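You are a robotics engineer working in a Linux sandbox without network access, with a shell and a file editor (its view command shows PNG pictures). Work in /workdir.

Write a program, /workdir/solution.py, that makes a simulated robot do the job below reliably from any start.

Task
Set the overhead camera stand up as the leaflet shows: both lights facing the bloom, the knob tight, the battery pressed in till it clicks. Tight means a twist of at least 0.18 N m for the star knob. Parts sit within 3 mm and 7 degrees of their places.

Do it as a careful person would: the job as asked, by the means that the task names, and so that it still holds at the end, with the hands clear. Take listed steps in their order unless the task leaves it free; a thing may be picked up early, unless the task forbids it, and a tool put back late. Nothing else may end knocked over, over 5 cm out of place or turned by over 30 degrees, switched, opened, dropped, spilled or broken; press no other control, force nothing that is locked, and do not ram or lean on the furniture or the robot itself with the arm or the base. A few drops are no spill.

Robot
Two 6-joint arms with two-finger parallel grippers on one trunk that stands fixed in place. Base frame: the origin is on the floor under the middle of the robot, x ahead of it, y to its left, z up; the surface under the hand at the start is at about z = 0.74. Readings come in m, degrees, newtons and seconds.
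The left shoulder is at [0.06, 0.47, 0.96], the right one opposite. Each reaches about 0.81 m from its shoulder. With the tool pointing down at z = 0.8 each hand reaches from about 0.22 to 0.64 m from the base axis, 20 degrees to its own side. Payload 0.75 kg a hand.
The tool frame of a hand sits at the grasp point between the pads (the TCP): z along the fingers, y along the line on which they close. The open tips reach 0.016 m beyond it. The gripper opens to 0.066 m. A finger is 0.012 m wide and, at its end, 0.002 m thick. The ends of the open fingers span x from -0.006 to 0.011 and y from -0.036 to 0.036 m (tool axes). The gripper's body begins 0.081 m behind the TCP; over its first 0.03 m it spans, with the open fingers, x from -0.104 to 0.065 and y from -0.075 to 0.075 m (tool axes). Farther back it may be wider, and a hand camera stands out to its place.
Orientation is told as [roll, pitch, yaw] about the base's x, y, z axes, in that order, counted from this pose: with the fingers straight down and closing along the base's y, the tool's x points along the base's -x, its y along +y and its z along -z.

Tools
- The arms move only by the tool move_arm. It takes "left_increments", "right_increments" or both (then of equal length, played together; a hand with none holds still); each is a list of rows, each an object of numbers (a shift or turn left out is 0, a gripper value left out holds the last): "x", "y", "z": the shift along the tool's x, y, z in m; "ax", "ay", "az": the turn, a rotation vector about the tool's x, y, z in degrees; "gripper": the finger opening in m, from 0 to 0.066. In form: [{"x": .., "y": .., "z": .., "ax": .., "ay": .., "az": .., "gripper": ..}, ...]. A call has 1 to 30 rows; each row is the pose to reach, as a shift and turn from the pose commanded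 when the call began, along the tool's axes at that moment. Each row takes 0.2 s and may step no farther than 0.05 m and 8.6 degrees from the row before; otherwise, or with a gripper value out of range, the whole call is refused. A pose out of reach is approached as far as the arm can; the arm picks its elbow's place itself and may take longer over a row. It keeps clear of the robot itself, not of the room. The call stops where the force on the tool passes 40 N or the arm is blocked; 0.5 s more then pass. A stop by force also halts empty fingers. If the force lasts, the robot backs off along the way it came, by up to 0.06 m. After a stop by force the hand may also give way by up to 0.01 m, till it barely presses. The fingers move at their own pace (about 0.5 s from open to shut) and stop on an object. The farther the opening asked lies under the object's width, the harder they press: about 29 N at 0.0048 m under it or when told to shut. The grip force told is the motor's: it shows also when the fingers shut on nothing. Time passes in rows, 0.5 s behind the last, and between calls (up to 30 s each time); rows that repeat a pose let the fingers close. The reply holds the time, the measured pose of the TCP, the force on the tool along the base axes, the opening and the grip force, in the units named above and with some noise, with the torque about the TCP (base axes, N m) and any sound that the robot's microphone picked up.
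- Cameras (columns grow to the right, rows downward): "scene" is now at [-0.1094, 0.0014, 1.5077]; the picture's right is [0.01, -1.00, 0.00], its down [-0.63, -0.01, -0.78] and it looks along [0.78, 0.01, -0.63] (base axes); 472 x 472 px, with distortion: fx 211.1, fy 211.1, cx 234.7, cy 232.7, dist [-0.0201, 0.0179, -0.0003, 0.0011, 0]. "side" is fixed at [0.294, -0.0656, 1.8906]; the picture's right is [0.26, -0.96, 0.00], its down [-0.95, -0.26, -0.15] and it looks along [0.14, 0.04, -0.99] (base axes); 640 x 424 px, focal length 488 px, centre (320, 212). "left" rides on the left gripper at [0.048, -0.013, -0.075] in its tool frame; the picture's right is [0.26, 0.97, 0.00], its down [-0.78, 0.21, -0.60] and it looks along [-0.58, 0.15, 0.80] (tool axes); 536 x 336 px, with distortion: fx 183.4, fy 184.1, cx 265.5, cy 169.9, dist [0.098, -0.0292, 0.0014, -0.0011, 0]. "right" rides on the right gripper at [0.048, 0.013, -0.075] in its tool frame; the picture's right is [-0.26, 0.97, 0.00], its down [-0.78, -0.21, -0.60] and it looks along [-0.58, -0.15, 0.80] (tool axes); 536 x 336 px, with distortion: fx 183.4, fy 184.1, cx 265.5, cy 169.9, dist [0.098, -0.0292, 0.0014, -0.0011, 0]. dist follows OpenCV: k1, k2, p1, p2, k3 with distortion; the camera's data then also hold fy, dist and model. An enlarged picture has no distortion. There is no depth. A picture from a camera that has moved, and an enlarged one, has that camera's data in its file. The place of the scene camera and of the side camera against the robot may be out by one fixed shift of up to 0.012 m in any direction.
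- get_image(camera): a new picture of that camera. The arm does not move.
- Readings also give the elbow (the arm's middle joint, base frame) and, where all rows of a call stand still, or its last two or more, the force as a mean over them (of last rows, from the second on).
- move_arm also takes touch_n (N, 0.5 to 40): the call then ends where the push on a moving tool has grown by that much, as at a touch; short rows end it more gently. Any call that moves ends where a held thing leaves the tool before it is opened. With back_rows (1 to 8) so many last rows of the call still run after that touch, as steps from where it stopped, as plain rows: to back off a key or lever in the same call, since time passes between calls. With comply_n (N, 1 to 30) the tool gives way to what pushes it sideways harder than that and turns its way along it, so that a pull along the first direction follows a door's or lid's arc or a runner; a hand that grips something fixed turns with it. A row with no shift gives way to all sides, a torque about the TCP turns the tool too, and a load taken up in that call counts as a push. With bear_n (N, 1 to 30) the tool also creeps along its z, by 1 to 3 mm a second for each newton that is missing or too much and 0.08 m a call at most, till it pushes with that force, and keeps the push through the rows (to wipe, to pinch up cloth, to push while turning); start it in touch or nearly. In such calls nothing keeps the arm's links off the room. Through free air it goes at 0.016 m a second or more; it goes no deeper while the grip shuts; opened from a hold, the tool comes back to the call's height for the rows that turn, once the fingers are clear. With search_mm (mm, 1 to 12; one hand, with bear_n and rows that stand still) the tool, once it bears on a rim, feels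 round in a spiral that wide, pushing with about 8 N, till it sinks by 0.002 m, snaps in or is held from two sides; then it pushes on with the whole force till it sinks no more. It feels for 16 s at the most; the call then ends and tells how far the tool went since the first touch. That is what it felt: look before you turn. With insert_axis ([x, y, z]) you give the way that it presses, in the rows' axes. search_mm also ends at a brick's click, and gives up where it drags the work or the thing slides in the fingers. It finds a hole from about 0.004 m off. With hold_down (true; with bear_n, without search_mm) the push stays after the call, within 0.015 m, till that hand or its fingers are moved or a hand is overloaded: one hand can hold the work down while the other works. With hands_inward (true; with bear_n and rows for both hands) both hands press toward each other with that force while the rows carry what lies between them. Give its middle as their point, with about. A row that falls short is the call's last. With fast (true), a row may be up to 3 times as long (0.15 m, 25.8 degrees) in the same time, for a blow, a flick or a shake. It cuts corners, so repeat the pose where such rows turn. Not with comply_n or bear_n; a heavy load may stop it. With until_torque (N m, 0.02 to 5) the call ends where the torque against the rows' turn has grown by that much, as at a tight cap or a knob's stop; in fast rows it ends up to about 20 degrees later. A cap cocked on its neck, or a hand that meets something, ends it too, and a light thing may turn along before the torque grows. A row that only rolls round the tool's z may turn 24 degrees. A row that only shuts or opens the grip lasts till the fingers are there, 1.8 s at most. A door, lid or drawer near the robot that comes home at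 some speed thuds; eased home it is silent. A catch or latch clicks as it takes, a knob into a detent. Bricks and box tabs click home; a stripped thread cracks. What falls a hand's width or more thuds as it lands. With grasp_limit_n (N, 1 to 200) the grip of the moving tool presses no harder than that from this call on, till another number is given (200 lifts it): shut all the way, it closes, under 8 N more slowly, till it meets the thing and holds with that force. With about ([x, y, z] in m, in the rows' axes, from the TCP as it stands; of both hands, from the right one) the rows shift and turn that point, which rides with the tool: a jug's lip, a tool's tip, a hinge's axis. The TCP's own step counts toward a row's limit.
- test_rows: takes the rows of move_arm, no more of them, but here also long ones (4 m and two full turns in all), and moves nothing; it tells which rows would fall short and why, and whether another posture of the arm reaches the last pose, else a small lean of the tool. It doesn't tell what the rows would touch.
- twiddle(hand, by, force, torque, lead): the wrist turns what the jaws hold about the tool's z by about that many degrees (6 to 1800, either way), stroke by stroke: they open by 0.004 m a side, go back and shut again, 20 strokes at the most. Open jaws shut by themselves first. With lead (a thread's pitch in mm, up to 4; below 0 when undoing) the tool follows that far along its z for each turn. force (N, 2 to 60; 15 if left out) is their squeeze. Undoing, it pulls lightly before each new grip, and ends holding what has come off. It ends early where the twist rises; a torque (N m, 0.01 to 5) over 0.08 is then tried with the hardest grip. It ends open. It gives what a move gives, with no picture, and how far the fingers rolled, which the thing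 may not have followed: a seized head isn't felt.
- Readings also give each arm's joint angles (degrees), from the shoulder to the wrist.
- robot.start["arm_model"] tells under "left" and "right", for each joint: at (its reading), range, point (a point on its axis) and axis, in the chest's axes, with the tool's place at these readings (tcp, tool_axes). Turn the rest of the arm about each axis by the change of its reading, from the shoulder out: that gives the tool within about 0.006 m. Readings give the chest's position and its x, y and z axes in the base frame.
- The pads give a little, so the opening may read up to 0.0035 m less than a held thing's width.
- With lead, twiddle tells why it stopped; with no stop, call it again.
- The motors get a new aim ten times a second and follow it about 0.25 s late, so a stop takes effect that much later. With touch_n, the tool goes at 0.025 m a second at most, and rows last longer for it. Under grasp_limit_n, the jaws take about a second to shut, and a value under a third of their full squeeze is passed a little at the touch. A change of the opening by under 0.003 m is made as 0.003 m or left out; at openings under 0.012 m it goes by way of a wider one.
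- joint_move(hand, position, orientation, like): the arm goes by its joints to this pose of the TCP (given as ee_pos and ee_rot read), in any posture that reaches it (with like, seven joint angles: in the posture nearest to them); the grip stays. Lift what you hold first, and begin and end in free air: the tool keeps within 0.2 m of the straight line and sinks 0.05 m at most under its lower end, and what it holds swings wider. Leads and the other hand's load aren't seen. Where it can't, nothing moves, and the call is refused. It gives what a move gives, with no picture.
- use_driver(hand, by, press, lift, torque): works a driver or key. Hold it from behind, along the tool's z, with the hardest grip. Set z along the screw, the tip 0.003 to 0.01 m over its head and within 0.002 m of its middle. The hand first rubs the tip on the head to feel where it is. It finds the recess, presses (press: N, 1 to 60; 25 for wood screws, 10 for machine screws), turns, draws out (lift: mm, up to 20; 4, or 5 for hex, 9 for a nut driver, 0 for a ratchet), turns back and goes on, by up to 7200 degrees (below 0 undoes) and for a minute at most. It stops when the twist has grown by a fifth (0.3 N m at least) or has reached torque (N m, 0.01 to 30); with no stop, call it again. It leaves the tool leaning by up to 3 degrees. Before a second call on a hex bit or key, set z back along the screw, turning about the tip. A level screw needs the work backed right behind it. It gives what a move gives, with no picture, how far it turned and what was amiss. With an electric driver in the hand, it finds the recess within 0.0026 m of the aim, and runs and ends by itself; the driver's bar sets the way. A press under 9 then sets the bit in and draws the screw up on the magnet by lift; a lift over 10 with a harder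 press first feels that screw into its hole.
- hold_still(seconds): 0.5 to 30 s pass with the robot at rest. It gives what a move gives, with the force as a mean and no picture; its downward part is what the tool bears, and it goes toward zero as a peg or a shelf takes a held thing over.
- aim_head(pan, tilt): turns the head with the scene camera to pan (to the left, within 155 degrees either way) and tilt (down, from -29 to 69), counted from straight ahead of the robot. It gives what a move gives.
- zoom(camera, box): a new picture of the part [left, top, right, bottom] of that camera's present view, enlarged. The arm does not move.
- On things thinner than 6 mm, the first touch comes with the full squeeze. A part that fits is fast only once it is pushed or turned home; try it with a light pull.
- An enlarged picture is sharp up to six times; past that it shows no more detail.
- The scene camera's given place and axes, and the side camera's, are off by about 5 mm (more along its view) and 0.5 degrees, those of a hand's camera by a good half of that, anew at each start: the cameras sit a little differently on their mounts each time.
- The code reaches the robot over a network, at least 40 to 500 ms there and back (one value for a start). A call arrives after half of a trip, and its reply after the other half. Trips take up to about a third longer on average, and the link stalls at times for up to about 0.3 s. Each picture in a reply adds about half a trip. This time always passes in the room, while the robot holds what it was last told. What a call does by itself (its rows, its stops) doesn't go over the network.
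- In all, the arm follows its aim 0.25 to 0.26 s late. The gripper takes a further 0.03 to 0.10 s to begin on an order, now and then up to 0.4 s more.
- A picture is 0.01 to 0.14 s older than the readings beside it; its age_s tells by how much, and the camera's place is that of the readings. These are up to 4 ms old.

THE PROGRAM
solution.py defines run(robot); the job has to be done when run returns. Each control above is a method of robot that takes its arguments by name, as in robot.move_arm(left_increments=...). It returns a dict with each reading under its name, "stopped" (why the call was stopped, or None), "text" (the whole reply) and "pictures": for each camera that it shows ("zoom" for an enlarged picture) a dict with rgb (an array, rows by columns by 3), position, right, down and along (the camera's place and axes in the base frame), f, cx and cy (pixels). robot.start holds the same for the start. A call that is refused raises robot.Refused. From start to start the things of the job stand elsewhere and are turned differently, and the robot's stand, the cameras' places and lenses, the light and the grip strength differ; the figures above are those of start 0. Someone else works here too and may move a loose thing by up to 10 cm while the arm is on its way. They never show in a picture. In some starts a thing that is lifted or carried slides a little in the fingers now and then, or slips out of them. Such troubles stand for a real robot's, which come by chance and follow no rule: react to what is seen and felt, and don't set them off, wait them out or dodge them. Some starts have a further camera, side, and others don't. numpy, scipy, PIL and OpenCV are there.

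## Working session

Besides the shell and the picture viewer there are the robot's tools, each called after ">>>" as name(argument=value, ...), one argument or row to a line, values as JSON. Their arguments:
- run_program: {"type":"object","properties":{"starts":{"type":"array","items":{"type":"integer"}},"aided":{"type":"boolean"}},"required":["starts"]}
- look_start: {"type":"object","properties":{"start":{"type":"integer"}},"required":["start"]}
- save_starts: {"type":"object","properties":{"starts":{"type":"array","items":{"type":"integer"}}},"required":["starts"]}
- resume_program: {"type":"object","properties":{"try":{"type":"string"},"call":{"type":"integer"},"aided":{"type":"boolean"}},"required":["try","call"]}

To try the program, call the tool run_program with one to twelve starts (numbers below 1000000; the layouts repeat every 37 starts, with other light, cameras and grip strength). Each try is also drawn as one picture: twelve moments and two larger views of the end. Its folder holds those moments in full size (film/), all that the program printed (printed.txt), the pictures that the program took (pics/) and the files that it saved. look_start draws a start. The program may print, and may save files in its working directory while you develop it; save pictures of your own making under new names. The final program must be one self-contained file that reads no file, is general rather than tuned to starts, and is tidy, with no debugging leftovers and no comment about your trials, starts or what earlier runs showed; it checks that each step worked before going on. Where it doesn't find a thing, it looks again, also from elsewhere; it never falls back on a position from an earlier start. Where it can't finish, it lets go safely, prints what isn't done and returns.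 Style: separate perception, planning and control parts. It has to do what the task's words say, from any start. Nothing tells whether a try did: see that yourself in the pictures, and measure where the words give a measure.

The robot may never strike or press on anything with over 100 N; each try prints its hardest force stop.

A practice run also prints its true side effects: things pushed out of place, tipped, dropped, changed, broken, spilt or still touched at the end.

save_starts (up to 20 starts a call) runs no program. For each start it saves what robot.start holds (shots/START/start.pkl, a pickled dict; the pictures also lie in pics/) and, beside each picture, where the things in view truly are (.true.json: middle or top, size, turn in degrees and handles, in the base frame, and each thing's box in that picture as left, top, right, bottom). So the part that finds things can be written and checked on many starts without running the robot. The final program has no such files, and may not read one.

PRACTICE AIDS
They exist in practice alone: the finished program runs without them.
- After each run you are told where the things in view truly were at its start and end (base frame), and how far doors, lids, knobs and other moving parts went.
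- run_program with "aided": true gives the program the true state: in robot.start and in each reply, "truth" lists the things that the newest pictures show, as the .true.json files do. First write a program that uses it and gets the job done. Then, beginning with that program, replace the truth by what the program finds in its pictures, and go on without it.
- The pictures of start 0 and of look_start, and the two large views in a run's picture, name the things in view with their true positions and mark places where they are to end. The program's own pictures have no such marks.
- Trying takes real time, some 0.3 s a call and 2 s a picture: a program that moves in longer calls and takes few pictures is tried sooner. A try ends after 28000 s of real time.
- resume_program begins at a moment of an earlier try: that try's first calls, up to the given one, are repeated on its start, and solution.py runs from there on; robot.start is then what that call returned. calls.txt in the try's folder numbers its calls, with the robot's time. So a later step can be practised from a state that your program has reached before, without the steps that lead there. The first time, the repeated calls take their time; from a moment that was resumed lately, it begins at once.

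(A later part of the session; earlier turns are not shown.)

>>> run_program(
  starts=[9,22],
  aided=true,
)

```text
start 9: the program ran to its end; ended at 227 s after 105 calls; force stops 1, the hardest at 40 N; side effects: rig column is still touched; picture: runs/018_start9/film.png
truly, at the start (base frame, m): camera stand base middle [0.409, 0.078, 0.762], turned 176.0 degrees; turntable plinth middle [0.311, 0.321, 0.768], turned -88.0 degrees; sample bloom middle [0.307, 0.406, 0.769], turned -88.0 degrees; mini panel light middle [0.505, -0.169, 0.791], turned -88.0 degrees; mini panel light middle [0.44, -0.415, 0.748], turned 143.0 degrees; square column middle [0.489, 0.363, 0.845], turned -88.0 degrees; boom arm middle [0.402, 0.48, 0.772], turned -88.0 degrees; counterweight middle [0.441, 0.295, 0.768], turned -40.0 degrees; cube camera middle [0.334, -0.414, 0.763], turned 174.0 degrees; microphone middle [0.389, -0.124, 0.769], turned -89.0 degrees; star knob middle [0.409, 0.541, 0.753], turned 109.0 degrees; camera battery middle [0.494, -0.333, 0.765], turned 39.0 degrees; stand parts board middle [0.407, 0.4, 0.764], turned -88.0 degrees; camera gear board middle [0.437, -0.232, 0.753], turned -88.0 degrees
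truly, at the end (base frame, m): camera stand base middle [0.409, 0.078, 0.762], turned 176.0 degrees; turntable plinth middle [0.311, 0.321, 0.768], turned -88.0 degrees; sample bloom middle [0.308, 0.406, 0.769], turned -88.0 degrees; mini panel light middle [0.505, -0.169, 0.791], turned -88.0 degrees; mini panel light middle [0.44, -0.415, 0.748], turned 143.0 degrees; square column middle [0.495, 0.359, 0.846], turned -88.0 degrees; boom arm middle [0.402, 0.48, 0.772], turned -88.0 degrees; counterweight middle [0.441, 0.295, 0.768], turned -40.0 degrees; cube camera middle [0.334, -0.414, 0.763], turned 174.0 degrees; microphone middle [0.389, -0.124, 0.769], turned -89.0 degrees; star knob middle [0.409, 0.541, 0.753], turned 109.0 degrees; camera battery middle [0.494, -0.333, 0.765], turned 39.0 degrees; stand parts board middle [0.408, 0.4, 0.764], turned -88.0 degrees; yellow t-shirt middle [0.618, 0.668, 0.775], its own corners (two of the hem, then the upper outer ends) [[0.678, 0.693, 0.741], [0.628, 0.646, 0.741], [0.514, 0.68, 0.742], [0.594, 0.708, 0.741]], the middle of its top edge [0.603, 0.689, 0.817], 17% lying open

start 22: the program ran to its end; ended at 444 s after 217 calls; force stops 0; side effects: none; picture: runs/018_start22/film.png
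truly, at the start (base frame, m): camera stand base middle [0.505, -0.02, 0.762], turned 3.0 degrees; turntable plinth middle [0.349, 0.22, 0.768], turned -96.0 degrees; sample bloom middle [0.358, 0.304, 0.769], turned -96.0 degrees; mini panel light middle [0.525, -0.29, 0.791], turned -90.0 degrees; mini panel light middle [0.523, -0.493, 0.748], turned -156.0 degrees; square column middle [0.532, 0.234, 0.845], turned -96.0 degrees; boom arm middle [0.439, 0.404, 0.772], turned 60.0 degrees; counterweight middle [0.599, 0.169, 0.759], turned -48.0 degrees; cube camera middle [0.424, -0.514, 0.763], turned -100.0 degrees; microphone middle [0.336, -0.49, 0.75], turned -102.0 degrees; star knob middle [0.418, 0.299, 0.771], turned 101.0 degrees; camera battery middle [0.279, -0.295, 0.747], turned 19.0 degrees; camera gear board middle [0.455, -0.35, 0.753], turned -90.0 degrees; stand parts board middle [0.457, 0.283, 0.764], turned -96.0 degrees
truly, at the end (base frame, m): camera stand base middle [0.505, -0.02, 0.762], turned 3.0 degrees; turntable plinth middle [0.349, 0.219, 0.768], turned -97.0 degrees; sample bloom middle [0.359, 0.304, 0.769], turned -97.0 degrees; mini panel light middle [0.525, -0.29, 0.791], turned -90.0 degrees; mini panel light middle [0.523, -0.493, 0.748], turned -156.0 degrees; square column middle [0.533, 0.233, 0.845], turned -98.0 degrees; boom arm middle [0.44, 0.403, 0.772], turned 60.0 degrees; counterweight middle [0.6, 0.168, 0.759], turned -46.0 degrees; cube camera middle [0.424, -0.514, 0.763], turned -100.0 degrees; microphone middle [0.336, -0.49, 0.75], turned -102.0 degrees; star knob middle [0.419, 0.299, 0.771], turned 101.0 degrees; camera battery middle [0.279, -0.295, 0.747], turned 19.0 degrees
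```

```bash
cd /workdir && cat runs/018_start9/log.txt runs/018_start22/log.txt | cut -c1-420; ls runs/018_start*/v
```

```text
  18   14s True
  18   25s survey front 0.218 wall -0.62 base [403.   92.1] 176 [] 11s
  82  104s calibrated True sb9/0.0 sp6/14.8 sg9/0.2 lb9/0.1 lb9/0.4 lb9/0.1 lp8/0.6 lp6/9.1 lp8/0.4 lp9/0.2 lp8/0.4 lp7/8.3 lb9/0.6 lb9/0.4 lb9/0.1 lb9/0.5 rb9/0.1 rb9/0.1 rb9/0.4 rg8/0.1 rg7/0.8 rg8/0.3 rg9/0.2 rg8/7.8 rg8/0.1 rb9/0.6 rb9/0.3 rb9/0.6 rb9/0.2 | final 1.3 29.1 0.4 2.7 0.3 0.7 0.7 12.3 0.3 0.1 0.6 9.7 0.1 0.4 0.1 0.5 0.3 0.2 0.3 0.2 1.2 0.2 0.4 7.9 0.2 0.8 0.3 0.6 0.2
  82  104s     left [ 1.8  0.   0.4 -4.2 -0.2  1.6  1.1 -0.1  1.7 -0.1  0.  -0.  -0.3 -0.3 -0.3 -0.3 -0.6]
  82  104s     right [ 1.6  0.6  0.1 -6.  -1.   1.7 -1.   2.1  0.5  0.1  0.   0.1 -1.   2.2  1.7 -0.4 -0.6]
  82  104s     scene [  2.5 -12.1   6.1  -0.1  -0.1  -0.4] [err [ 4.1 -1.7  0.5] tilt 0/0] [err [ 0.1 -1.8  0. ] tilt 0/0 old] [err [ 2.7 -3.8  0. ] tilt 0/0]
  82  104s == saved cal
 104  120s   ! stops so far: 1, the hardest at 40 N stopped in row 4 (left hand): the force on the tool passed its limit at 40 N (the readings are from after the stop); the commanded pose is now the measured one
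 105  120s   ! stops so far: 1, the hardest at 40 N
 105  120s Traceback (most recent call last):
  File "solution.py", line 5, in run
    try: go(robot)
         ~~^^^^^^^
  File "solution.py", line 22, in go
    for d in (-4,-8,-12): a.straight(moved(T,d*MM*EZ),pace=0.001,learn=False); L('touch',h,d,offset(T,a.pose)*K6)
                          ~~~~~~~~~~^^^^^^^^^^^^^^^^^^^^^^^^^^^^^^^^^^^^^^^^^
  File "/workdir/src/h_control.py", line 147, in straight
    return self.trace([nudged(self.pose, step * (i + 1) / count) for i in range(count)], **options)
           ~~~~~~~~~~^^^^^^^^^^^^^^^^^^^^^^^^^^^^^^^^^^^^^^^^^^^^^^^^^^^^^^^^^^^^^^^^^^^^^^^^^^^^^^
  File "/workdir/src/h_control.py", line 141, in trace
    return self.follow(path, **options)
           ~~~~~~~~~~~^^^^^^^^^^^^^^^^^
  File "/workdir/src/h_control.py", line 115, in follow
    if not self._send(aims + aims[-1:], **options):
           ~~~~~~~~~~^^^^^^^^^^^^^^^^^^^^^^^^^^^^^
  File "/workdir/src/h_control.py", line 86, in _send
    if self._call([back @ self.chain.told(aim) for aim in batch], **options):
       ~~~~~~~~~~^^^^^^^^^^^^^^^^^^^^^^^^^^^^^^^^^^^^^^^^^^^^^^^^^^^^^^^^^^^
  File "/workdir/src/h_control.py", line 62, in _call
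    return self._move(rows, **options)
           ~~~~~~~~~~^^^^^^^^^^^^^^^^^
  File "/workdir/src/h_control.py", line 72, in _move
    raise Setback(f'the {self.hand} arm {reply["stopped"]}')
trial.Setback: the left arm stopped in row 4 (left hand): the force on the tool passed its limit at 40 N (the readings are from after the stop); the commanded pose is now the measured one

  16   13s True
  16   23s survey front 0.258 wall -0.73 base [508.  -15.7] 4 [] 10s
  82   97s calibrated True sb10/0.0 sp9/0.1 sg9/0.0 lb9/0.0 lb9/0.2 lb9/0.1 lp6/11.5 lp8/2.9 lp8/0.1 lp8/0.1 lp9/1.0 lp9/0.3 lb9/0.1 lb9/0.1 lb9/0.4 lb9/0.3 rb8/0.1 rb9/0.3 rb9/0.2 rg9/0.2 rg9/0.1 rg7/5.9 rg8/0.2 rg9/0.4 rg8/0.5 rb9/0.7 rb9/0.2 rb9/0.2 rb9/1.7 | final 0.2 0.2 0.1 0.5 0.3 0.1 47.7 0.6 0.1 0.2 1.0 0.3 0.2 0.3 0.4 0.3 3.0 0.2 0.0 0.3 0.1 9.7 0.3 0.8 0.3 0.4 0.3 0.2 1.7
  82   97s     left [ 0.6  0.1  0.4 -2.1 -0.8 -2.7  2.1 -1.6  1.5 -0.   0.2  0.1 -2.5  1.7  0.2 -0.3 -0.5]
  82   97s     right [-1.6 -0.3  0.7  4.5  1.5 -3.1  1.9  0.4 -1.   0.1  0.  -0.   5.1 -2.7 -0.5  0.3 -0.3]
  82   97s     scene [-6.2  7.5  1.4 -0.3 -0.  -0.6] [err [-1.1  0.5  0.5] tilt 0/0] [err [-2.1  1.   0. ] tilt 0/0] [err [-3.   0.1  0. ] tilt 0/0]
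  82   97s == saved cal
 104  114s touch left -4 [13.7 -7.5 26.3 -2.1 -3.9  0.2]
 106  118s touch left -8 [14.4 -6.5 25.9 -1.9 -4.3  0.2]
 108  123s touch left -12 [15.7 -7.8 25.5 -2.3 -4.5  0.4]
 126  137s vert left [1.5 1.7 1.  1.3 0.6 2.7 1.8 1.9] [-0.5 -1.3 -0.2  0.2 -0.5 -0.1 -0.  -0.7] [2.2 2.3 2.  2.1 2.7 1.9 2.3 2.2]
 142  150s diag left [-1.9  0.4  2.9  2.4 -1.4 -3.  -2.7 -2.2] [ 1.1  1.6 -0.9 -0.6  0.8  1.   1.2 -1.5] [-4.5 -0.5  2.3  2.2 -2.6 -2.7 -2.5 -1.4]
 158  170s diag slow left [ 0.4  0.6  0.  -1.2 -1.2  1.1 -1.  -1. ] [-0.1 -1.1  1.1 -0.3  1.3  0.1  0.5  0.7] [-0.7 -0.8 -0.8 -0.7 -1.6 -0.4 -0.4 -0.3]
 163  174s touch right -4 [ 1.1 -0.8  0.3 -0.1 -0.3  0.1]
 164  175s touch right -8 [ 1.6 -0.5  0.2  0.2 -0.5  0.2]
 165  176s touch right -12 [ 6.7  1.6  0.2  0.2 -1.4  0.2]
 183  183s vert right [ 0.8 -0.4 -1.3  0.4 -0.4 -1.2  0.3 -0.2] [-0.2 -1.4 -0.   0.2 -1.3 -0.1 -0.8  0.7] [ 0.9 -0.9 -1.  -0.2  0.6 -1.   1.1 -0.1]
 199  189s diag right [ 0.3 -1.2  1.   0.6  0.2 -0.6  0.7 -0.3] [ 0.4 -0.1  0.5 -0.2  0.3  0.1  0.1 -0.2] [ 0.1 -1.4 -1.1  0.9  0.2 -0.4  1.6 -0.5]
 215  199s diag slow right [-0.4 -0.  -0.6 -0.1  0.2 -0.3 -0.5 -0.3] [ 0.5  0.  -0.9  0.2 -1.4  0.9  1.  -1. ] [-0.1  0.2 -0.5  1.  -1.8  0.3  1.4 -1. ]
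runs/018_start22/v:
0016_survey.jpg
0028_cal.jpg

runs/018_start9/v:
0018_survey.jpg
0020_cal.jpg
0032_cal.jpg
0042_cal.jpg
0069_cal.jpg
```

```bash
cd /workdir; ls; wc -l src/*.py dev/*.py
```

```text
dev
pics
runs
shots
solution.py
src
start0
tab.py
   137 src/a_geometry.py
   227 src/b_shapes.py
   236 src/c_kit.py
   252 src/d_vision.py
   326 src/e_search.py
   197 src/f_arm_model.py
   373 src/g_planning.py
   172 src/h_control.py
   105 src/i_eyes.py
   248 src/j_skills.py
    57 dev/collect.py
    34 dev/colstat.py
    12 dev/core.py
     8 dev/data.py
   127 dev/exp.py
    73 dev/fitdims.py
    20 dev/fr.py
    29 dev/fr2.py
    17 dev/hid.py
     9 dev/hid2.py
    48 dev/hid3.py
    50 dev/kin.py
     7 dev/mini.py
    22 dev/mont.py
    53 dev/param_models.py
    12 dev/rec.py
    19 dev/rect.py
     5 dev/t_cal0.py
    19 dev/t_cal1.py
    29 dev/t_cal2.py
    15 dev/t_cal3.py
    10 dev/t_dbg.py
    27 dev/t_find.py
    19 dev/t_fing.py
    30 dev/t_knob.py
    18 dev/t_lag.py
    30 dev/t_look.py
    15 dev/t_slab.py
   107 dev/trial.py
  3194 total
```

```bash
cd /workdir; cat src/a_geometry.py src/b_shapes.py src/c_kit.py
```

```text
"""Sets up the overhead camera stand: finds every part, turns it upright if need be, and fits it in the leaflet's order."""
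import copy
import functools
import itertools
from dataclasses import dataclass, field

import cv2
import numpy as np
from scipy import sparse
from scipy.linalg import block_diag
from scipy.sparse.csgraph import dijkstra
from scipy.spatial import ConvexHull, cKDTree
from scipy.spatial.transform import Rotation

# ======================================================================================================================
# Geometry: poses are 4 x 4 matrices, lengths are metres
# ======================================================================================================================

MM = 0.001
DEG = np.pi / 180
TABLE = 0.74
EX, EY, EZ = np.eye(3)
inv = np.linalg.inv
norm = np.linalg.norm


def unit(v):
    return v / np.maximum(norm(v, axis=-1, keepdims=True), 1e-12)


def rot(vector):
    return cv2.Rodrigues(np.asarray(vector, float))[0]


def rotvec(R):
    return Rotation.from_matrix(R[:3, :3]).as_rotvec()


def rx(a):
    c, s = np.cos(a), np.sin(a)
    return np.array([[1, 0, 0], [0, c, -s], [0, s, c]])


def ry(a):
    c, s = np.cos(a), np.sin(a)
    return np.array([[c, 0, s], [0, 1, 0], [-s, 0, c]])


def rz(a):
    c, s = np.cos(a), np.sin(a)
    return np.array([[c, -s, 0], [s, c, 0], [0, 0, 1]])


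def frame(R=None, p=(0, 0, 0)):
    T = np.eye(4)
    if R is not None:
        T[:3, :3] = R
    T[:3, 3] = p
    return T


def frames(rotations, positions):
    T = np.tile(np.eye(4), (len(rotations), 1, 1))
    T[:, :3, :3], T[:, :3, 3] = rotations, positions
    return T


def apply(T, points):
    return points @ T[:3, :3].T + T[:3, 3]


def apply_all(poses, points):
    """The same points under each of many poses."""
    return points @ poses[:, :3, :3].transpose(0, 2, 1) + poses[:, None, :3, 3]


def at(*millimetres, turn=0.0):
    return frame(rz(turn), np.array(millimetres) * MM)


def moved(T, shift):
    T = T.copy()
    T[..., :3, 3] += shift
    return T


def backed(T, distance):
    """T drawn back along its own z."""
    return moved(T, -distance * T[..., :3, 2])


def nudged(T, step):
    """T shifted by step[:3] and turned about its own origin by step[3:], both along the outer axes."""
    return frame(rot(step[3:]) @ T[:3, :3], T[:3, 3] + step[:3])


def offset(A, B):
    """The step that nudges A onto B."""
    return np.r_[B[:3, 3] - A[:3, 3], rotvec(B[:3, :3] @ A[:3, :3].T)]


def swing(a, b):
    """The least rotation that takes direction a to direction b."""
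    axis = np.cross(a, b)
    if norm(axis) < 1e-9 and a @ b < 0:
        return rot(np.pi * unit(np.cross(a, EX if abs(a[0]) < 0.9 else EY)))
    return rot(unit(axis) * np.arctan2(norm(axis), a @ b))


def angle(a, b):
    return np.arctan2(norm(np.cross(a, b)), a @ b)


def heading(T):
    return np.arctan2(T[1, 0] - T[0, 1], T[0, 0] + T[1, 1])


def wrap(a, period=2 * np.pi):
    return (a + period / 2) % period - period / 2


def ramp(value, zero, one):
    return np.clip((value - zero) / (one - zero), 0, 1)


def directions(count):
    """Unit vectors spread evenly over the sphere."""
    z, turn = 1 - (2 * np.arange(count) + 1) / count, np.arange(count) * np.pi * (3 - np.sqrt(5))
    return np.c_[np.sqrt(1 - z * z) * np.cos(turn), np.sqrt(1 - z * z) * np.sin(turn), z]


def thinned(points, spacing):
    return points[np.unique(np.round(points / spacing), axis=0, return_index=True)[1]]


class Setback(Exception):
    """A step went wrong and has to be tried again."""


# ======================================================================================================================
# Shapes: convex solids and the lines that show on them (built from dimensions in mm)
# ======================================================================================================================

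SIGHT_LINES = directions(120)


class Solid:
    """A convex body with one colour."""

    def __init__(self, corners, colour):
        self.corners, self.colour = np.asarray(corners, float), colour
        self.hull = ConvexHull(self.corners)
        planes = self.hull.equations
        self.planes = planes[np.unique(planes.round(6), axis=0, return_index=True)[1]]
        self.middle = (self.corners.min(0) + self.corners.max(0)) / 2
        self.radius = norm(self.corners - self.middle, axis=1).max()

    def distance(self, points):
        """Negative inside; outside, never more than the true distance."""
        return (points @ self.planes[:, :3].T + self.planes[:, 3]).max(-1)

    def hides(self, eye, points, slack):
        """Which of the points cannot be seen from the eye, with the solid shrunk by the slack."""
        at_eye = self.planes[:, :3] @ eye + self.planes[:, 3] + slack
        at_point = points @ self.planes[:, :3].T + self.planes[:, 3] + slack
        rate = at_point - at_eye
        crossing = -at_eye / np.where(np.abs(rate) < 1e-12, 1e-12, rate)
        enter = np.where(rate < 0, crossing, 0).max(1)
        leave = np.where(rate >= 0, crossing, 1).min(1)
        return np.maximum(enter, 0) < np.minimum(leave, 1)


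class Shape:
    """A rigid thing: solids, sharp edges, round flanks whose outline depends on the view, and coloured patches."""

    NEAR = 30 * MM

    def __init__(self, spacing=2.0):
        self.spacing, self.soft = spacing * MM, None
        self.solids, self.flanks, self.patches = [], [], []
        self.edge_points, self.edge_tangents = np.zeros((0, 3)), np.zeros((0, 3))

    def _edge(self, points, tangents):
        self.edge_points = np.vstack([self.edge_points, points])
        self.edge_tangents = np.vstack([self.edge_tangents, np.broadcast_to(tangents, points.shape)])
        return self

    def _fractions(self, length, least):
        count = max(least, int(round(length / self.spacing)))
        return (np.arange(count)[:, None] + 0.5) / count

    def line(self, a, b):
        a, b = np.array(a) * MM, np.array(b) * MM
        return self._edge(a + self._fractions(norm(b - a), 2) * (b - a), unit(b - a))

    def loop(self, corners):
        for a, b in zip(corners, np.roll(corners, -1, axis=0)):
            self.line(a, b)
        return self

    def rectangle(self, size, z, at=(0, 0)):
        signs = ((1, 1), (-1, 1), (-1, -1), (1, -1))
        return self.loop([(at[0] + i * size[0] / 2, at[1] + j * size[1] / 2, z) for i, j in signs])

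    def circle(self, diameter, z, at=(0, 0)):
        a = 2 * np.pi * self._fractions(np.pi * diameter * MM, 12)
        out = np.hstack([np.cos(a), np.sin(a), 0 * a])
        return self._edge((out * diameter / 2 + (*at, z)) * MM, np.cross(EZ, out))

    def prism(self, outline, heights, colour, foot=True):
        low, high = ([(x, y, z) for x, y in outline] for z in heights)
        self.solids.append(Solid(np.array(low + high) * MM, colour))
        for a, b in zip(low, high):
            self.line(a, b)
        return self.loop(high).loop(low) if foot else self.loop(high)

    def lofted(self, sections, colour='dark'):
        """A convex body through rectangular sections, each given as (z, x range, y range)."""
        rings = [[(xs[i], ys[j], z) for i, j in ((0, 0), (0, 1), (1, 1), (1, 0))] for z, xs, ys in sections]
        self.solids.append(Solid(np.vstack(rings) * MM, colour))
        for ring, following in zip(rings, rings[1:]):
            for a, b in zip(ring, following):
                self.line(a, b)
        return self.loop(rings[0]).loop(rings[-1])

    def box(self, size, heights, colour, at=(0, 0), foot=True):
        signs = ((1, 1), (-1, 1), (-1, -1), (1, -1))
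        return self.prism([(at[0] + i * size[0] / 2, at[1] + j * size[1] / 2) for i, j in signs], heights, colour, foot)

    def turned(self, profile, colour, at=(0, 0), rims=(0, -1)):
        """A convex body of revolution about z from (diameter, z) pairs; rims says which of them show as circles."""
        a = np.arange(20) * np.pi / 10
        self.solids.append(Solid([np.array([at[0] + d / 2 * np.cos(t), at[1] + d / 2 * np.sin(t), z]) * MM
                                  for d, z in profile for t in a], colour))
        for (d0, z0), (d1, z1) in zip(profile, profile[1:]):
            self.flanks.append(np.array([*at, d0 / 2, z0, d1 / 2, z1]) * MM)
        for i in rims:
            self.circle(*profile[i], at)
        return self

    def cylinder(self, diameter, heights, colour, at=(0, 0), rims=(0, -1)):
        return self.turned([(diameter, z) for z in heights], colour, at, rims)

    def lobed(self, count, depth, profile, colour, rounding=6):
        """A wavy body about z from (mean radius, z) pairs, the first two of which bound its upright flank."""
        a = np.arange(4 * count) * np.pi / (2 * count)
        out = np.c_[np.cos(a), np.sin(a)]
        rings = [np.c_[out * (radius + depth * np.cos(count * a))[:, None], np.full(len(a), z)] for radius, z in profile]
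        self.solids.append(Solid(np.vstack(rings) * MM, colour))
        for lobe in out[::4] * (profile[0][0] + depth - rounding):
            self.flanks.append(np.array([*lobe, rounding, profile[0][1], rounding, profile[1][1]]) * MM)
        for ring in rings:
            self.loop(ring)
        return self

    def soft_box(self, size, heights, radius, colour):
        """A box with rounded edges: only its outline is sharp."""
        half = np.array([size[0] / 2, size[1] / 2, (heights[1] - heights[0]) / 2]) - radius
        middle = np.array([0, 0, np.mean(heights)])
        signs = np.array(list(itertools.product((-1, 1), repeat=3)))
        bulges = np.vstack([np.eye(3), unit(1 - np.eye(3))])
        self.solids.append(Solid([(middle + s * (half + radius * b)) * MM for s in signs for b in bulges], colour))
        self.soft = (middle * MM, half * MM, radius * MM)
        return self

    def patch(self, low, high, colour):
        """The surface within this box has a colour of its own."""
        self.patches.append((np.array(low) * MM, np.array(high) * MM, colour))
        return self

    def edges(self, eye):
        """Points and directions of all lines that may show from the eye (given in the shape's frame)."""
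        points, tangents = [self.edge_points], [self.edge_tangents]
        for x, y, r0, z0, r1, z1 in self.flanks:
            away = np.hypot(eye[0] - x, eye[1] - y)
            cosine = (r0 + (r1 - r0) * (eye[2] - z0) / (z1 - z0)) / max(away, 1e-9)
            for side in (-1, 1) if abs(cosine) < 1 else ():
                a = np.arctan2(eye[1] - y, eye[0] - x) + side * np.arccos(cosine)
                low, high = (np.array([x + r * np.cos(a), y + r * np.sin(a), z]) for r, z in ((r0, z0), (r1, z1)))
                points.append(low + self._fractions(norm(high - low), 1) * (high - low))
                tangents.append(np.broadcast_to(unit(high - low), points[-1].shape))
        if self.soft:
            middle, half, radius = self.soft
            for axis, i, j in itertools.product(range(3), (-1, 1), (-1, 1)):
                along, corner = np.eye(3)[axis], np.roll([0, i, j], axis)
                centre = middle + corner * half
                out = unit(np.cross(along, eye - centre))
                out = out * np.sign(out @ corner)
                if (out * corner).min() >= 0:
                    points.append(centre + radius * out + (2 * self._fractions(2 * half[axis], 2) - 1) * half * along)
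                    tangents.append(np.broadcast_to(along, points[-1].shape))
        return np.vstack(points), np.vstack(tangents)

    def hides(self, eye, points, slack=0.15 * MM):
        hidden = np.zeros(len(points), bool)
        rays = points - eye
        lengths = np.maximum((rays * rays).sum(1), 1e-12)
        for solid in self.solids:
            reach = np.clip(rays @ (solid.middle - eye) / lengths, 0, 1)
            near = ~hidden & (norm(eye + reach[:, None] * rays - solid.middle, axis=1) < solid.radius)
            if near.any():
                hidden[near] = solid.hides(eye, points[near], slack)
        return hidden

    def distance(self, points):
        return np.min([solid.distance(points) for solid in self.solids], axis=0)

    def nearest(self, points):
        """The least distance to any of the points, or NEAR if they are all farther off."""
        points = points[((points > self.low - self.NEAR) & (points < self.high + self.NEAR)).all(1)]
        return min(self.distance(points).min(), self.NEAR) if len(points) else self.NEAR

    def finish(self, samples=500):
        """Spreads sample points, with normals, areas and colours, evenly over the outer surface."""
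        self.corners = np.vstack([solid.corners for solid in self.solids])
        cloud = [self.corners, self.edge_points]
        self.corners = self.corners[ConvexHull(self.corners).vertices]
        self.low, self.high = self.corners.min(0), self.corners.max(0)
        self.middle = (self.low + self.high) / 2
        self.radius = norm(self.corners - self.middle, axis=1).max()
        faces = np.vstack([solid.corners[solid.hull.simplices] for solid in self.solids])
        normals = np.vstack([solid.hull.equations[:, :3] for solid in self.solids])
        colours = np.concatenate([[solid.colour] * len(solid.hull.simplices) for solid in self.solids]).astype(object)
        areas = np.cumsum(norm(np.cross(faces[:, 1] - faces[:, 0], faces[:, 2] - faces[:, 0]), axis=1)) / 2
        index = np.arange(samples) + 0.5
        face = np.searchsorted(areas, index / samples * areas[-1])
        weights = np.outer(index, (0.7548776662, 0.5698402910)) % 1
        weights = np.where(weights.sum(1, keepdims=True) > 1, 1 - weights, weights)
        points = faces[face, 0] + np.einsum('nk,nkd->nd', weights, faces[face, 1:] - faces[face, :1])
        normals, colours = normals[face], colours[face]
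        for low, high, colour in self.patches:
            colours[((points >= low - 1e-5) & (points <= high + 1e-5)).all(1)] = colour
        outer = self.distance(points + 0.2 * MM * normals) > 0
        self.skin, self.skin_normals, self.skin_colours = points[outer], normals[outer], colours[outer]
        self.skin_area = areas[-1] / samples
        self.cloud = thinned(np.vstack(cloud + [self.skin]), 3.5 * MM)
        self.outline = np.vstack([self.corners, self.skin[::8]])
        return self

    def exposure(self):
        """For each of the sight lines, which points of the skin are not covered by another of the solids."""
        lifted = self.skin + 0.3 * MM * self.skin_normals
        return np.array([~self.hides(self.middle + line, lifted) | (self.skin_normals @ line < 0.1) for line in SIGHT_LINES])


def hidden_by(bodies, eye, points):
    """Which of the points are covered by one of the (shape, pose) pairs."""
    hidden = np.zeros(len(points), bool)
    for shape, pose in bodies:
        back = inv(pose)
        hidden[~hidden] = shape.hides(apply(back, eye), apply(back, points[~hidden]))
    return hidden


def clearance(bodies, obstacles):
    """The least gap between two lists of (shape, pose) pairs, up to Shape.NEAR; negative where they overlap."""
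    least = Shape.NEAR
    for (a, pose_a), (b, pose_b) in itertools.product(bodies, obstacles):
        middle = (apply(pose_a, a.middle) - pose_b[:3, 3]) @ pose_b[:3, :3]
        if norm(middle - np.clip(middle, b.low, b.high)) < a.radius + least:
            between = inv(pose_b) @ pose_a
            least = min(least, b.nearest(apply(between, a.cloud)), a.nearest(apply(inv(between), b.cloud)))
    return least


# ======================================================================================================================
# The kit: each part's shape, where it can be gripped, and where the leaflet puts it (dimensions in mm)
# ======================================================================================================================

@dataclass
class Pinch:
    """A place for the fingertips: its middle, the line on which they close, the width there, and how far past it they go."""
    point: tuple
    axis: np.ndarray
    width: float
    cost: float = 0.0
    depths: tuple = (6, 1.5)


@dataclass(eq=False)
class Kind:
    """What is known of a sort of part. Its z runs up from its foot as it sits in the finished stand."""
    shape: Shape
    folds: int = 1              # turns about z that leave it the same; 0 for a round part
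    rests: tuple = ()           # which of its directions point up as it lies steadily
    pinches: tuple = ()         # one of each set that looks alike
    foot: tuple = (0, 0, 0)     # the point at which it first meets the stand
    entry: float = 0.0          # how far above its place it is then
    proud: float = 0.0          # how far above its place the fingers have to let go of it
    squeeze: float = 200        # newtons
    reversible: bool = False    # either end may be up
    screwed: bool = False
    crispness: float = 1.0      # how far its edges can be relied on

    def twins(self, steps=12):
        """The changes of pose that make no difference."""
        count = self.folds or steps
        turns = [frame(rz(2 * np.pi * i / count)) for i in range(count)]
        flip = frame(rx(np.pi), self.shape.high[2] * EZ)
        return np.array(turns + [flip @ turn for turn in turns if self.reversible])

    def lies(self):
        """All directions that may point up, steadily or not, leaving out those that look alike."""
        lies, twins = [], self.twins()[:, :3, :3]
        for up in (*self.rests, EZ, -EZ, EY, -EY, EX, -EX):
            if all((twins @ up @ other).max() < 0.95 for other in lies):
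                lies.append(up)
        return lies

    def like(self, pose, other):
        """The twin of the pose that is turned most like the other pose."""
        twins = pose @ self.twins(1)
        if not self.folds:
            twins = np.array([twin @ frame(rz(heading(inv(twin) @ other))) for twin in twins])
        return twins[np.einsum('nij,ij->n', twins[:, :3, :3], other[:3, :3]).argmax()]

    def levelled(self, pose):
        """The same pose, but for a round part with its x level."""
        return pose if self.folds else pose @ frame(rz(np.arctan2(-pose[2, 0], pose[2, 1])))

    def gap(self, pose, other):
        """How far apart the part's middles are at two poses, and how far it is turned between them."""
        pose = self.like(pose, other)
        return norm(apply(pose, self.shape.middle) - apply(other, self.shape.middle)), norm(offset(pose, other)[3:])

    def same(self, pose, other, shift, turn):
        return bool(np.all(np.less(self.gap(pose, other), (shift, turn))))


def with_sockets(shape):
    shape.spacing = 2 * MM
    shape.box((35, 35), (10, 45), 'dark', (0, 65), foot=False).rectangle((21, 21), 45, (0, 65))
    for x in (-96, 96):
        shape.box((23, 31), (10, 26), 'dark', (x, -40), foot=False).rectangle((5, 13), 26, (x, -40))
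    return shape.cylinder(6, (10, 16), 'steel', (0, -40), rims=(1,))


def base_kind():
    shape = with_sockets(Shape(4).box((250, 190), (0, 10), 'plate', foot=False))
    pinches = [Pinch((0, 65, 29), axis, 35, depths=(8,)) for axis in (EX, EY)]
    pinches += [Pinch((x, -40, 20), axis, width, 2, (4,)) for x in (-96, 96) for axis, width in ((EX, 23), (EY, 31))]
    return Kind(shape.finish(900), pinches=pinches)


def parts_board_kind():
    shape = Shape(5).box((240, 280), (0, 18), 'board', foot=False)
    shape.spacing = 2.5 * MM
    shape.box((31, 31), (18, 48), 'board', (40, 80), foot=False)
    for place in ((75, -25), (-5, -20)):
        shape.cylinder(5, (18, 26), 'board', place, rims=(1,))
    return Kind(shape.finish(900))


def gear_board_kind():
    shape = Shape(5).box((230, 260), (0, 18), 'board', foot=False)
    shape.spacing = 2.5 * MM
    shape.box((39, 25), (18, 26), 'board', (25, 0), foot=False).circle(26, 18, (-55, -65)).circle(8, 18, (70, -75))
    return Kind(shape.rectangle((5, 13), 18, (-60, 70)).rectangle((5, 13), 18, (60, 70)).finish(900))


def plinth_kind():
    shape = Shape(2.5).cylinder(56, (0, 20), 'white').circle(5, 20).circle(7, 0)
    pinches = [Pinch((0, 0, 11), EX, 56), Pinch((14, 0, 10), EZ, 20, 0.5)]
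    return Kind(shape.finish(), 0, (EZ, -EZ, EY), pinches, entry=6 * MM)


def bloom_kind():
    shape = Shape(1.5).cylinder(4, (0, 13), 'stalk', rims=(0,))
    shape.turned([(12, 13), (36, 22), (45, 34), (43, 42), (26, 48)], 'petal', rims=())
    rests = (-EZ, unit(np.array([0, 1, 0.8])))
    return Kind(shape.finish(), 0, rests, [Pinch((0, 0, 35), EX, 44)], entry=13 * MM, squeeze=10, crispness=0.2)


def light_kind():
    shape = Shape(1.5).box((4, 12), (0, 14), 'steel').box((14, 20), (14, 18), 'dark')
    shape.cylinder(8, (18, 54), 'steel', rims=()).soft_box((16, 46), (54, 94), 3, 'dark')
    shape.loop([(8, -20.3, 56.8), (8, 20.3, 56.8), (8, 20.3, 91.2), (8, -20.3, 91.2)])
    shape.patch((7.9, -20.3, 56.8), (8, 20.3, 91.2), 'led')
    pinches = [Pinch((0, 0, z), axis, width, cost) for z, cost in ((66, 0), (80, 0.2)) for axis, width in ((EX, 16), (EY, 46))]
    return Kind(shape.finish(), 1, (EX, -EX, -EZ), pinches + [Pinch((0, 0, 34), axis, 8, 0.8) for axis in (EX, EY)], entry=14 * MM)


def column_kind():
    shape = Shape(3).box((20, 20), (0, 150), 'mirror')
    shape.spacing = 1.5 * MM
    shape.box((12, 12), (150, 161), 'steel', foot=False).cylinder(6, (161, 175), 'steel', rims=(1,))
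    pinches = [Pinch((0, 0, z), EX, 20, cost, (6,)) for z, cost in ((60, 0), (80, 0.4), (115, 1.5))]
    return Kind(shape.finish(), 4, (EX,), pinches, entry=35 * MM)


def boom_kind():
    shape = Shape(3).box((48, 205), (0, 12), 'blue')
    shape.spacing = 2 * MM
    for y in (-98.3, -56.7):
        shape.box((48, 4), (12, 18), 'blue', (0, y), foot=False)
    for z in (0, 12):
        shape.circle(25, z, (0, -77.5)).rectangle((13, 13), z, (0, 27.5))
    shape.circle(7, 12, (0, -24.5)).cylinder(7, (12, 28), 'steel', (0, 83.5), rims=(1,))
    pinches = [Pinch((0, y, 7), EX, 48, abs(y - 18) / 25, (5, 2)) for y in (18, 5, -12, 38)]
    return Kind(shape.finish(700), 1, (EZ,), pinches, (0, 27.5 * MM, 0), entry=11 * MM)


def knob_kind():
    shape = Shape(1.5).cylinder(24, (0, 12), 'red', rims=(0,)).lobed(6, 0.8, ((15.65, 13), (15.65, 24), (14.05, 27)), 'red')
    pinches = [Pinch((0, 0, 19), EY, 30.5, depths=(4, 0)), Pinch((0, 0, 19), EX, 32.5, 0.6, (4, 0)), Pinch((0, 0, 6), EX, 24, 0.5)]
    return Kind(shape.finish(), 6, (EZ, -EZ, EY), pinches, entry=13 * MM, screwed=True)


def weight_kind():
    shape = Shape(2).cylinder(36.5, (0, 20), 'brass').circle(8, 0).circle(8, 20)
    pinches = [Pinch((0, 0, 10), EX, 36.5, depths=(5, 1.5)), Pinch((0, 10, 10), EZ, 20, 0.5)]
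    return Kind(shape.finish(), 0, (EZ,), pinches, entry=16 * MM, reversible=True)


def camera_kind():
    shape = Shape(2).box((52, 36), (14, 46), 'white').cylinder(24, (0, 14), 'dark').rectangle((29, 15), 46)
    shape.loop([(-20.2, -18, 18), (20.2, -18, 18), (20.2, -18, 42), (-20.2, -18, 42)])
    shape.patch((-20.2, -18, 18), (20.2, -17.9, 42), 'dark').patch((-14.5, -7.5, 45.9), (14.5, 7.5, 46), 'hollow')
    pinches = [Pinch((0, 0, z), axis, width, cost) for z, cost in ((30, 0), (37, 0.2)) for axis, width in ((EX, 52), (EY, 36))]
    return Kind(shape.finish(), 1, (EZ, -EZ, EX, -EX, EY, -EY), pinches, entry=14 * MM)


def battery_kind():
    shape = Shape(1.5).box((28, 14), (0, 25), 'teal').box((28, 14), (25, 31), 'dark', foot=False)
    pinches = [Pinch((0, 0, z), axis, width, cost) for z, cost in ((21, 0), (16, 0.2)) for axis, width in ((EX, 28), (EY, 14))]
    return Kind(shape.finish(), 2, (EZ, -EZ, EX, EY), pinches, entry=21 * MM, proud=12 * MM)


def microphone_kind():
    shape = Shape(1.5).turned([(4, 0), (6, 2), (6, 10)], 'steel', rims=(0,)).cylinder(14, (10, 32), 'dark', rims=(0,))
    shape.turned([(18, 32), (21, 34), (21, 53), (17, 57), (8, 60)], 'dark')
    return Kind(shape.finish(), 0, (EY,), [Pinch((0, 0, 21), EX, 14, 0.2), Pinch((0, 0, 42), EX, 21)], entry=10 * MM)


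KINDS = {'base': base_kind(), 'parts board': parts_board_kind(), 'gear board': gear_board_kind(),
         'plinth': plinth_kind(), 'bloom': bloom_kind(), 'light': light_kind(), 'column': column_kind(),
         'boom': boom_kind(), 'knob': knob_kind(), 'counterweight': weight_kind(), 'camera': camera_kind(),
         'battery': battery_kind(), 'microphone': microphone_kind()}
SLABS = ('base', 'parts board', 'gear board')
BOARDS, BOARD_HEIGHT = SLABS[1:], 18 * MM
SOCKETS = with_sockets(Shape()).finish(200)

# The leaflet's steps in order: the part, what it goes on, and its place there. The lights' faces are on their +x.
LEAFLET = (('plinth', 'base', at(0, -40, 10)),
           ('bloom', 'plinth', at(0, 0, 7)),
           ('light', 'base', at(96, -40, 12, turn=np.pi)),
           ('light', 'base', at(-96, -40, 12)),
           ('column', 'base', at(0, 65, 10)),
           ('boom', 'column', at(0, -27.5, 150)),
           ('knob', 'column', at(0, 0, 162)),
           ('counterweight', 'boom', at(0, 83.5, 12)),
           ('camera', 'boom', at(0, -77.5, -2)),
           ('battery', 'camera', at(0, 0, 25)),
           ('microphone', 'boom', at(0, -24.5, 2)))

# The holders on the boards, in which parts may stand.
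HOLDERS = {'plinth': [('parts board', at(75, -100, 18))],
           'bloom': [('parts board', at(-10, -100, 5))],
           'column': [('parts board', at(40, 80, 18))],
           'counterweight': [('parts board', at(75, -25, 18))],
           'knob': [('parts board', at(-5, -20, 18))],
           'light': [('gear board', at(x, 70, 4, turn=turn)) for x in (-60, 60) for turn in (0, np.pi)],
           'camera': [('gear board', at(-55, -65, 4, turn=turn)) for turn in np.arange(12) * np.pi / 6],
           'battery': [('gear board', at(25, 0, 18))],
           'microphone': [('gear board', at(70, -75, 8))]}


@dataclass(eq=False)
class Thing:
    name: str
    pose: np.ndarray = None     # None while it is not known where it is
    parent: 'Thing' = None      # what it sits on, once it is fitted
    examined: bool = False      # whether its pose comes from a close look

    @property
    def kind(self):
        return KINDS[self.name]

    @property
    def shape(self):
        return self.kind.shape

    @property
    def middle(self):
        return apply(self.pose, self.shape.middle)


@dataclass(eq=False)
class Step:
    """One of the leaflet's steps."""
    name: str
    parent: Thing
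    place: np.ndarray
    part: Thing = None          # the part that has been fitted

    @property
    def target(self):
        return self.parent.pose @ self.place
```

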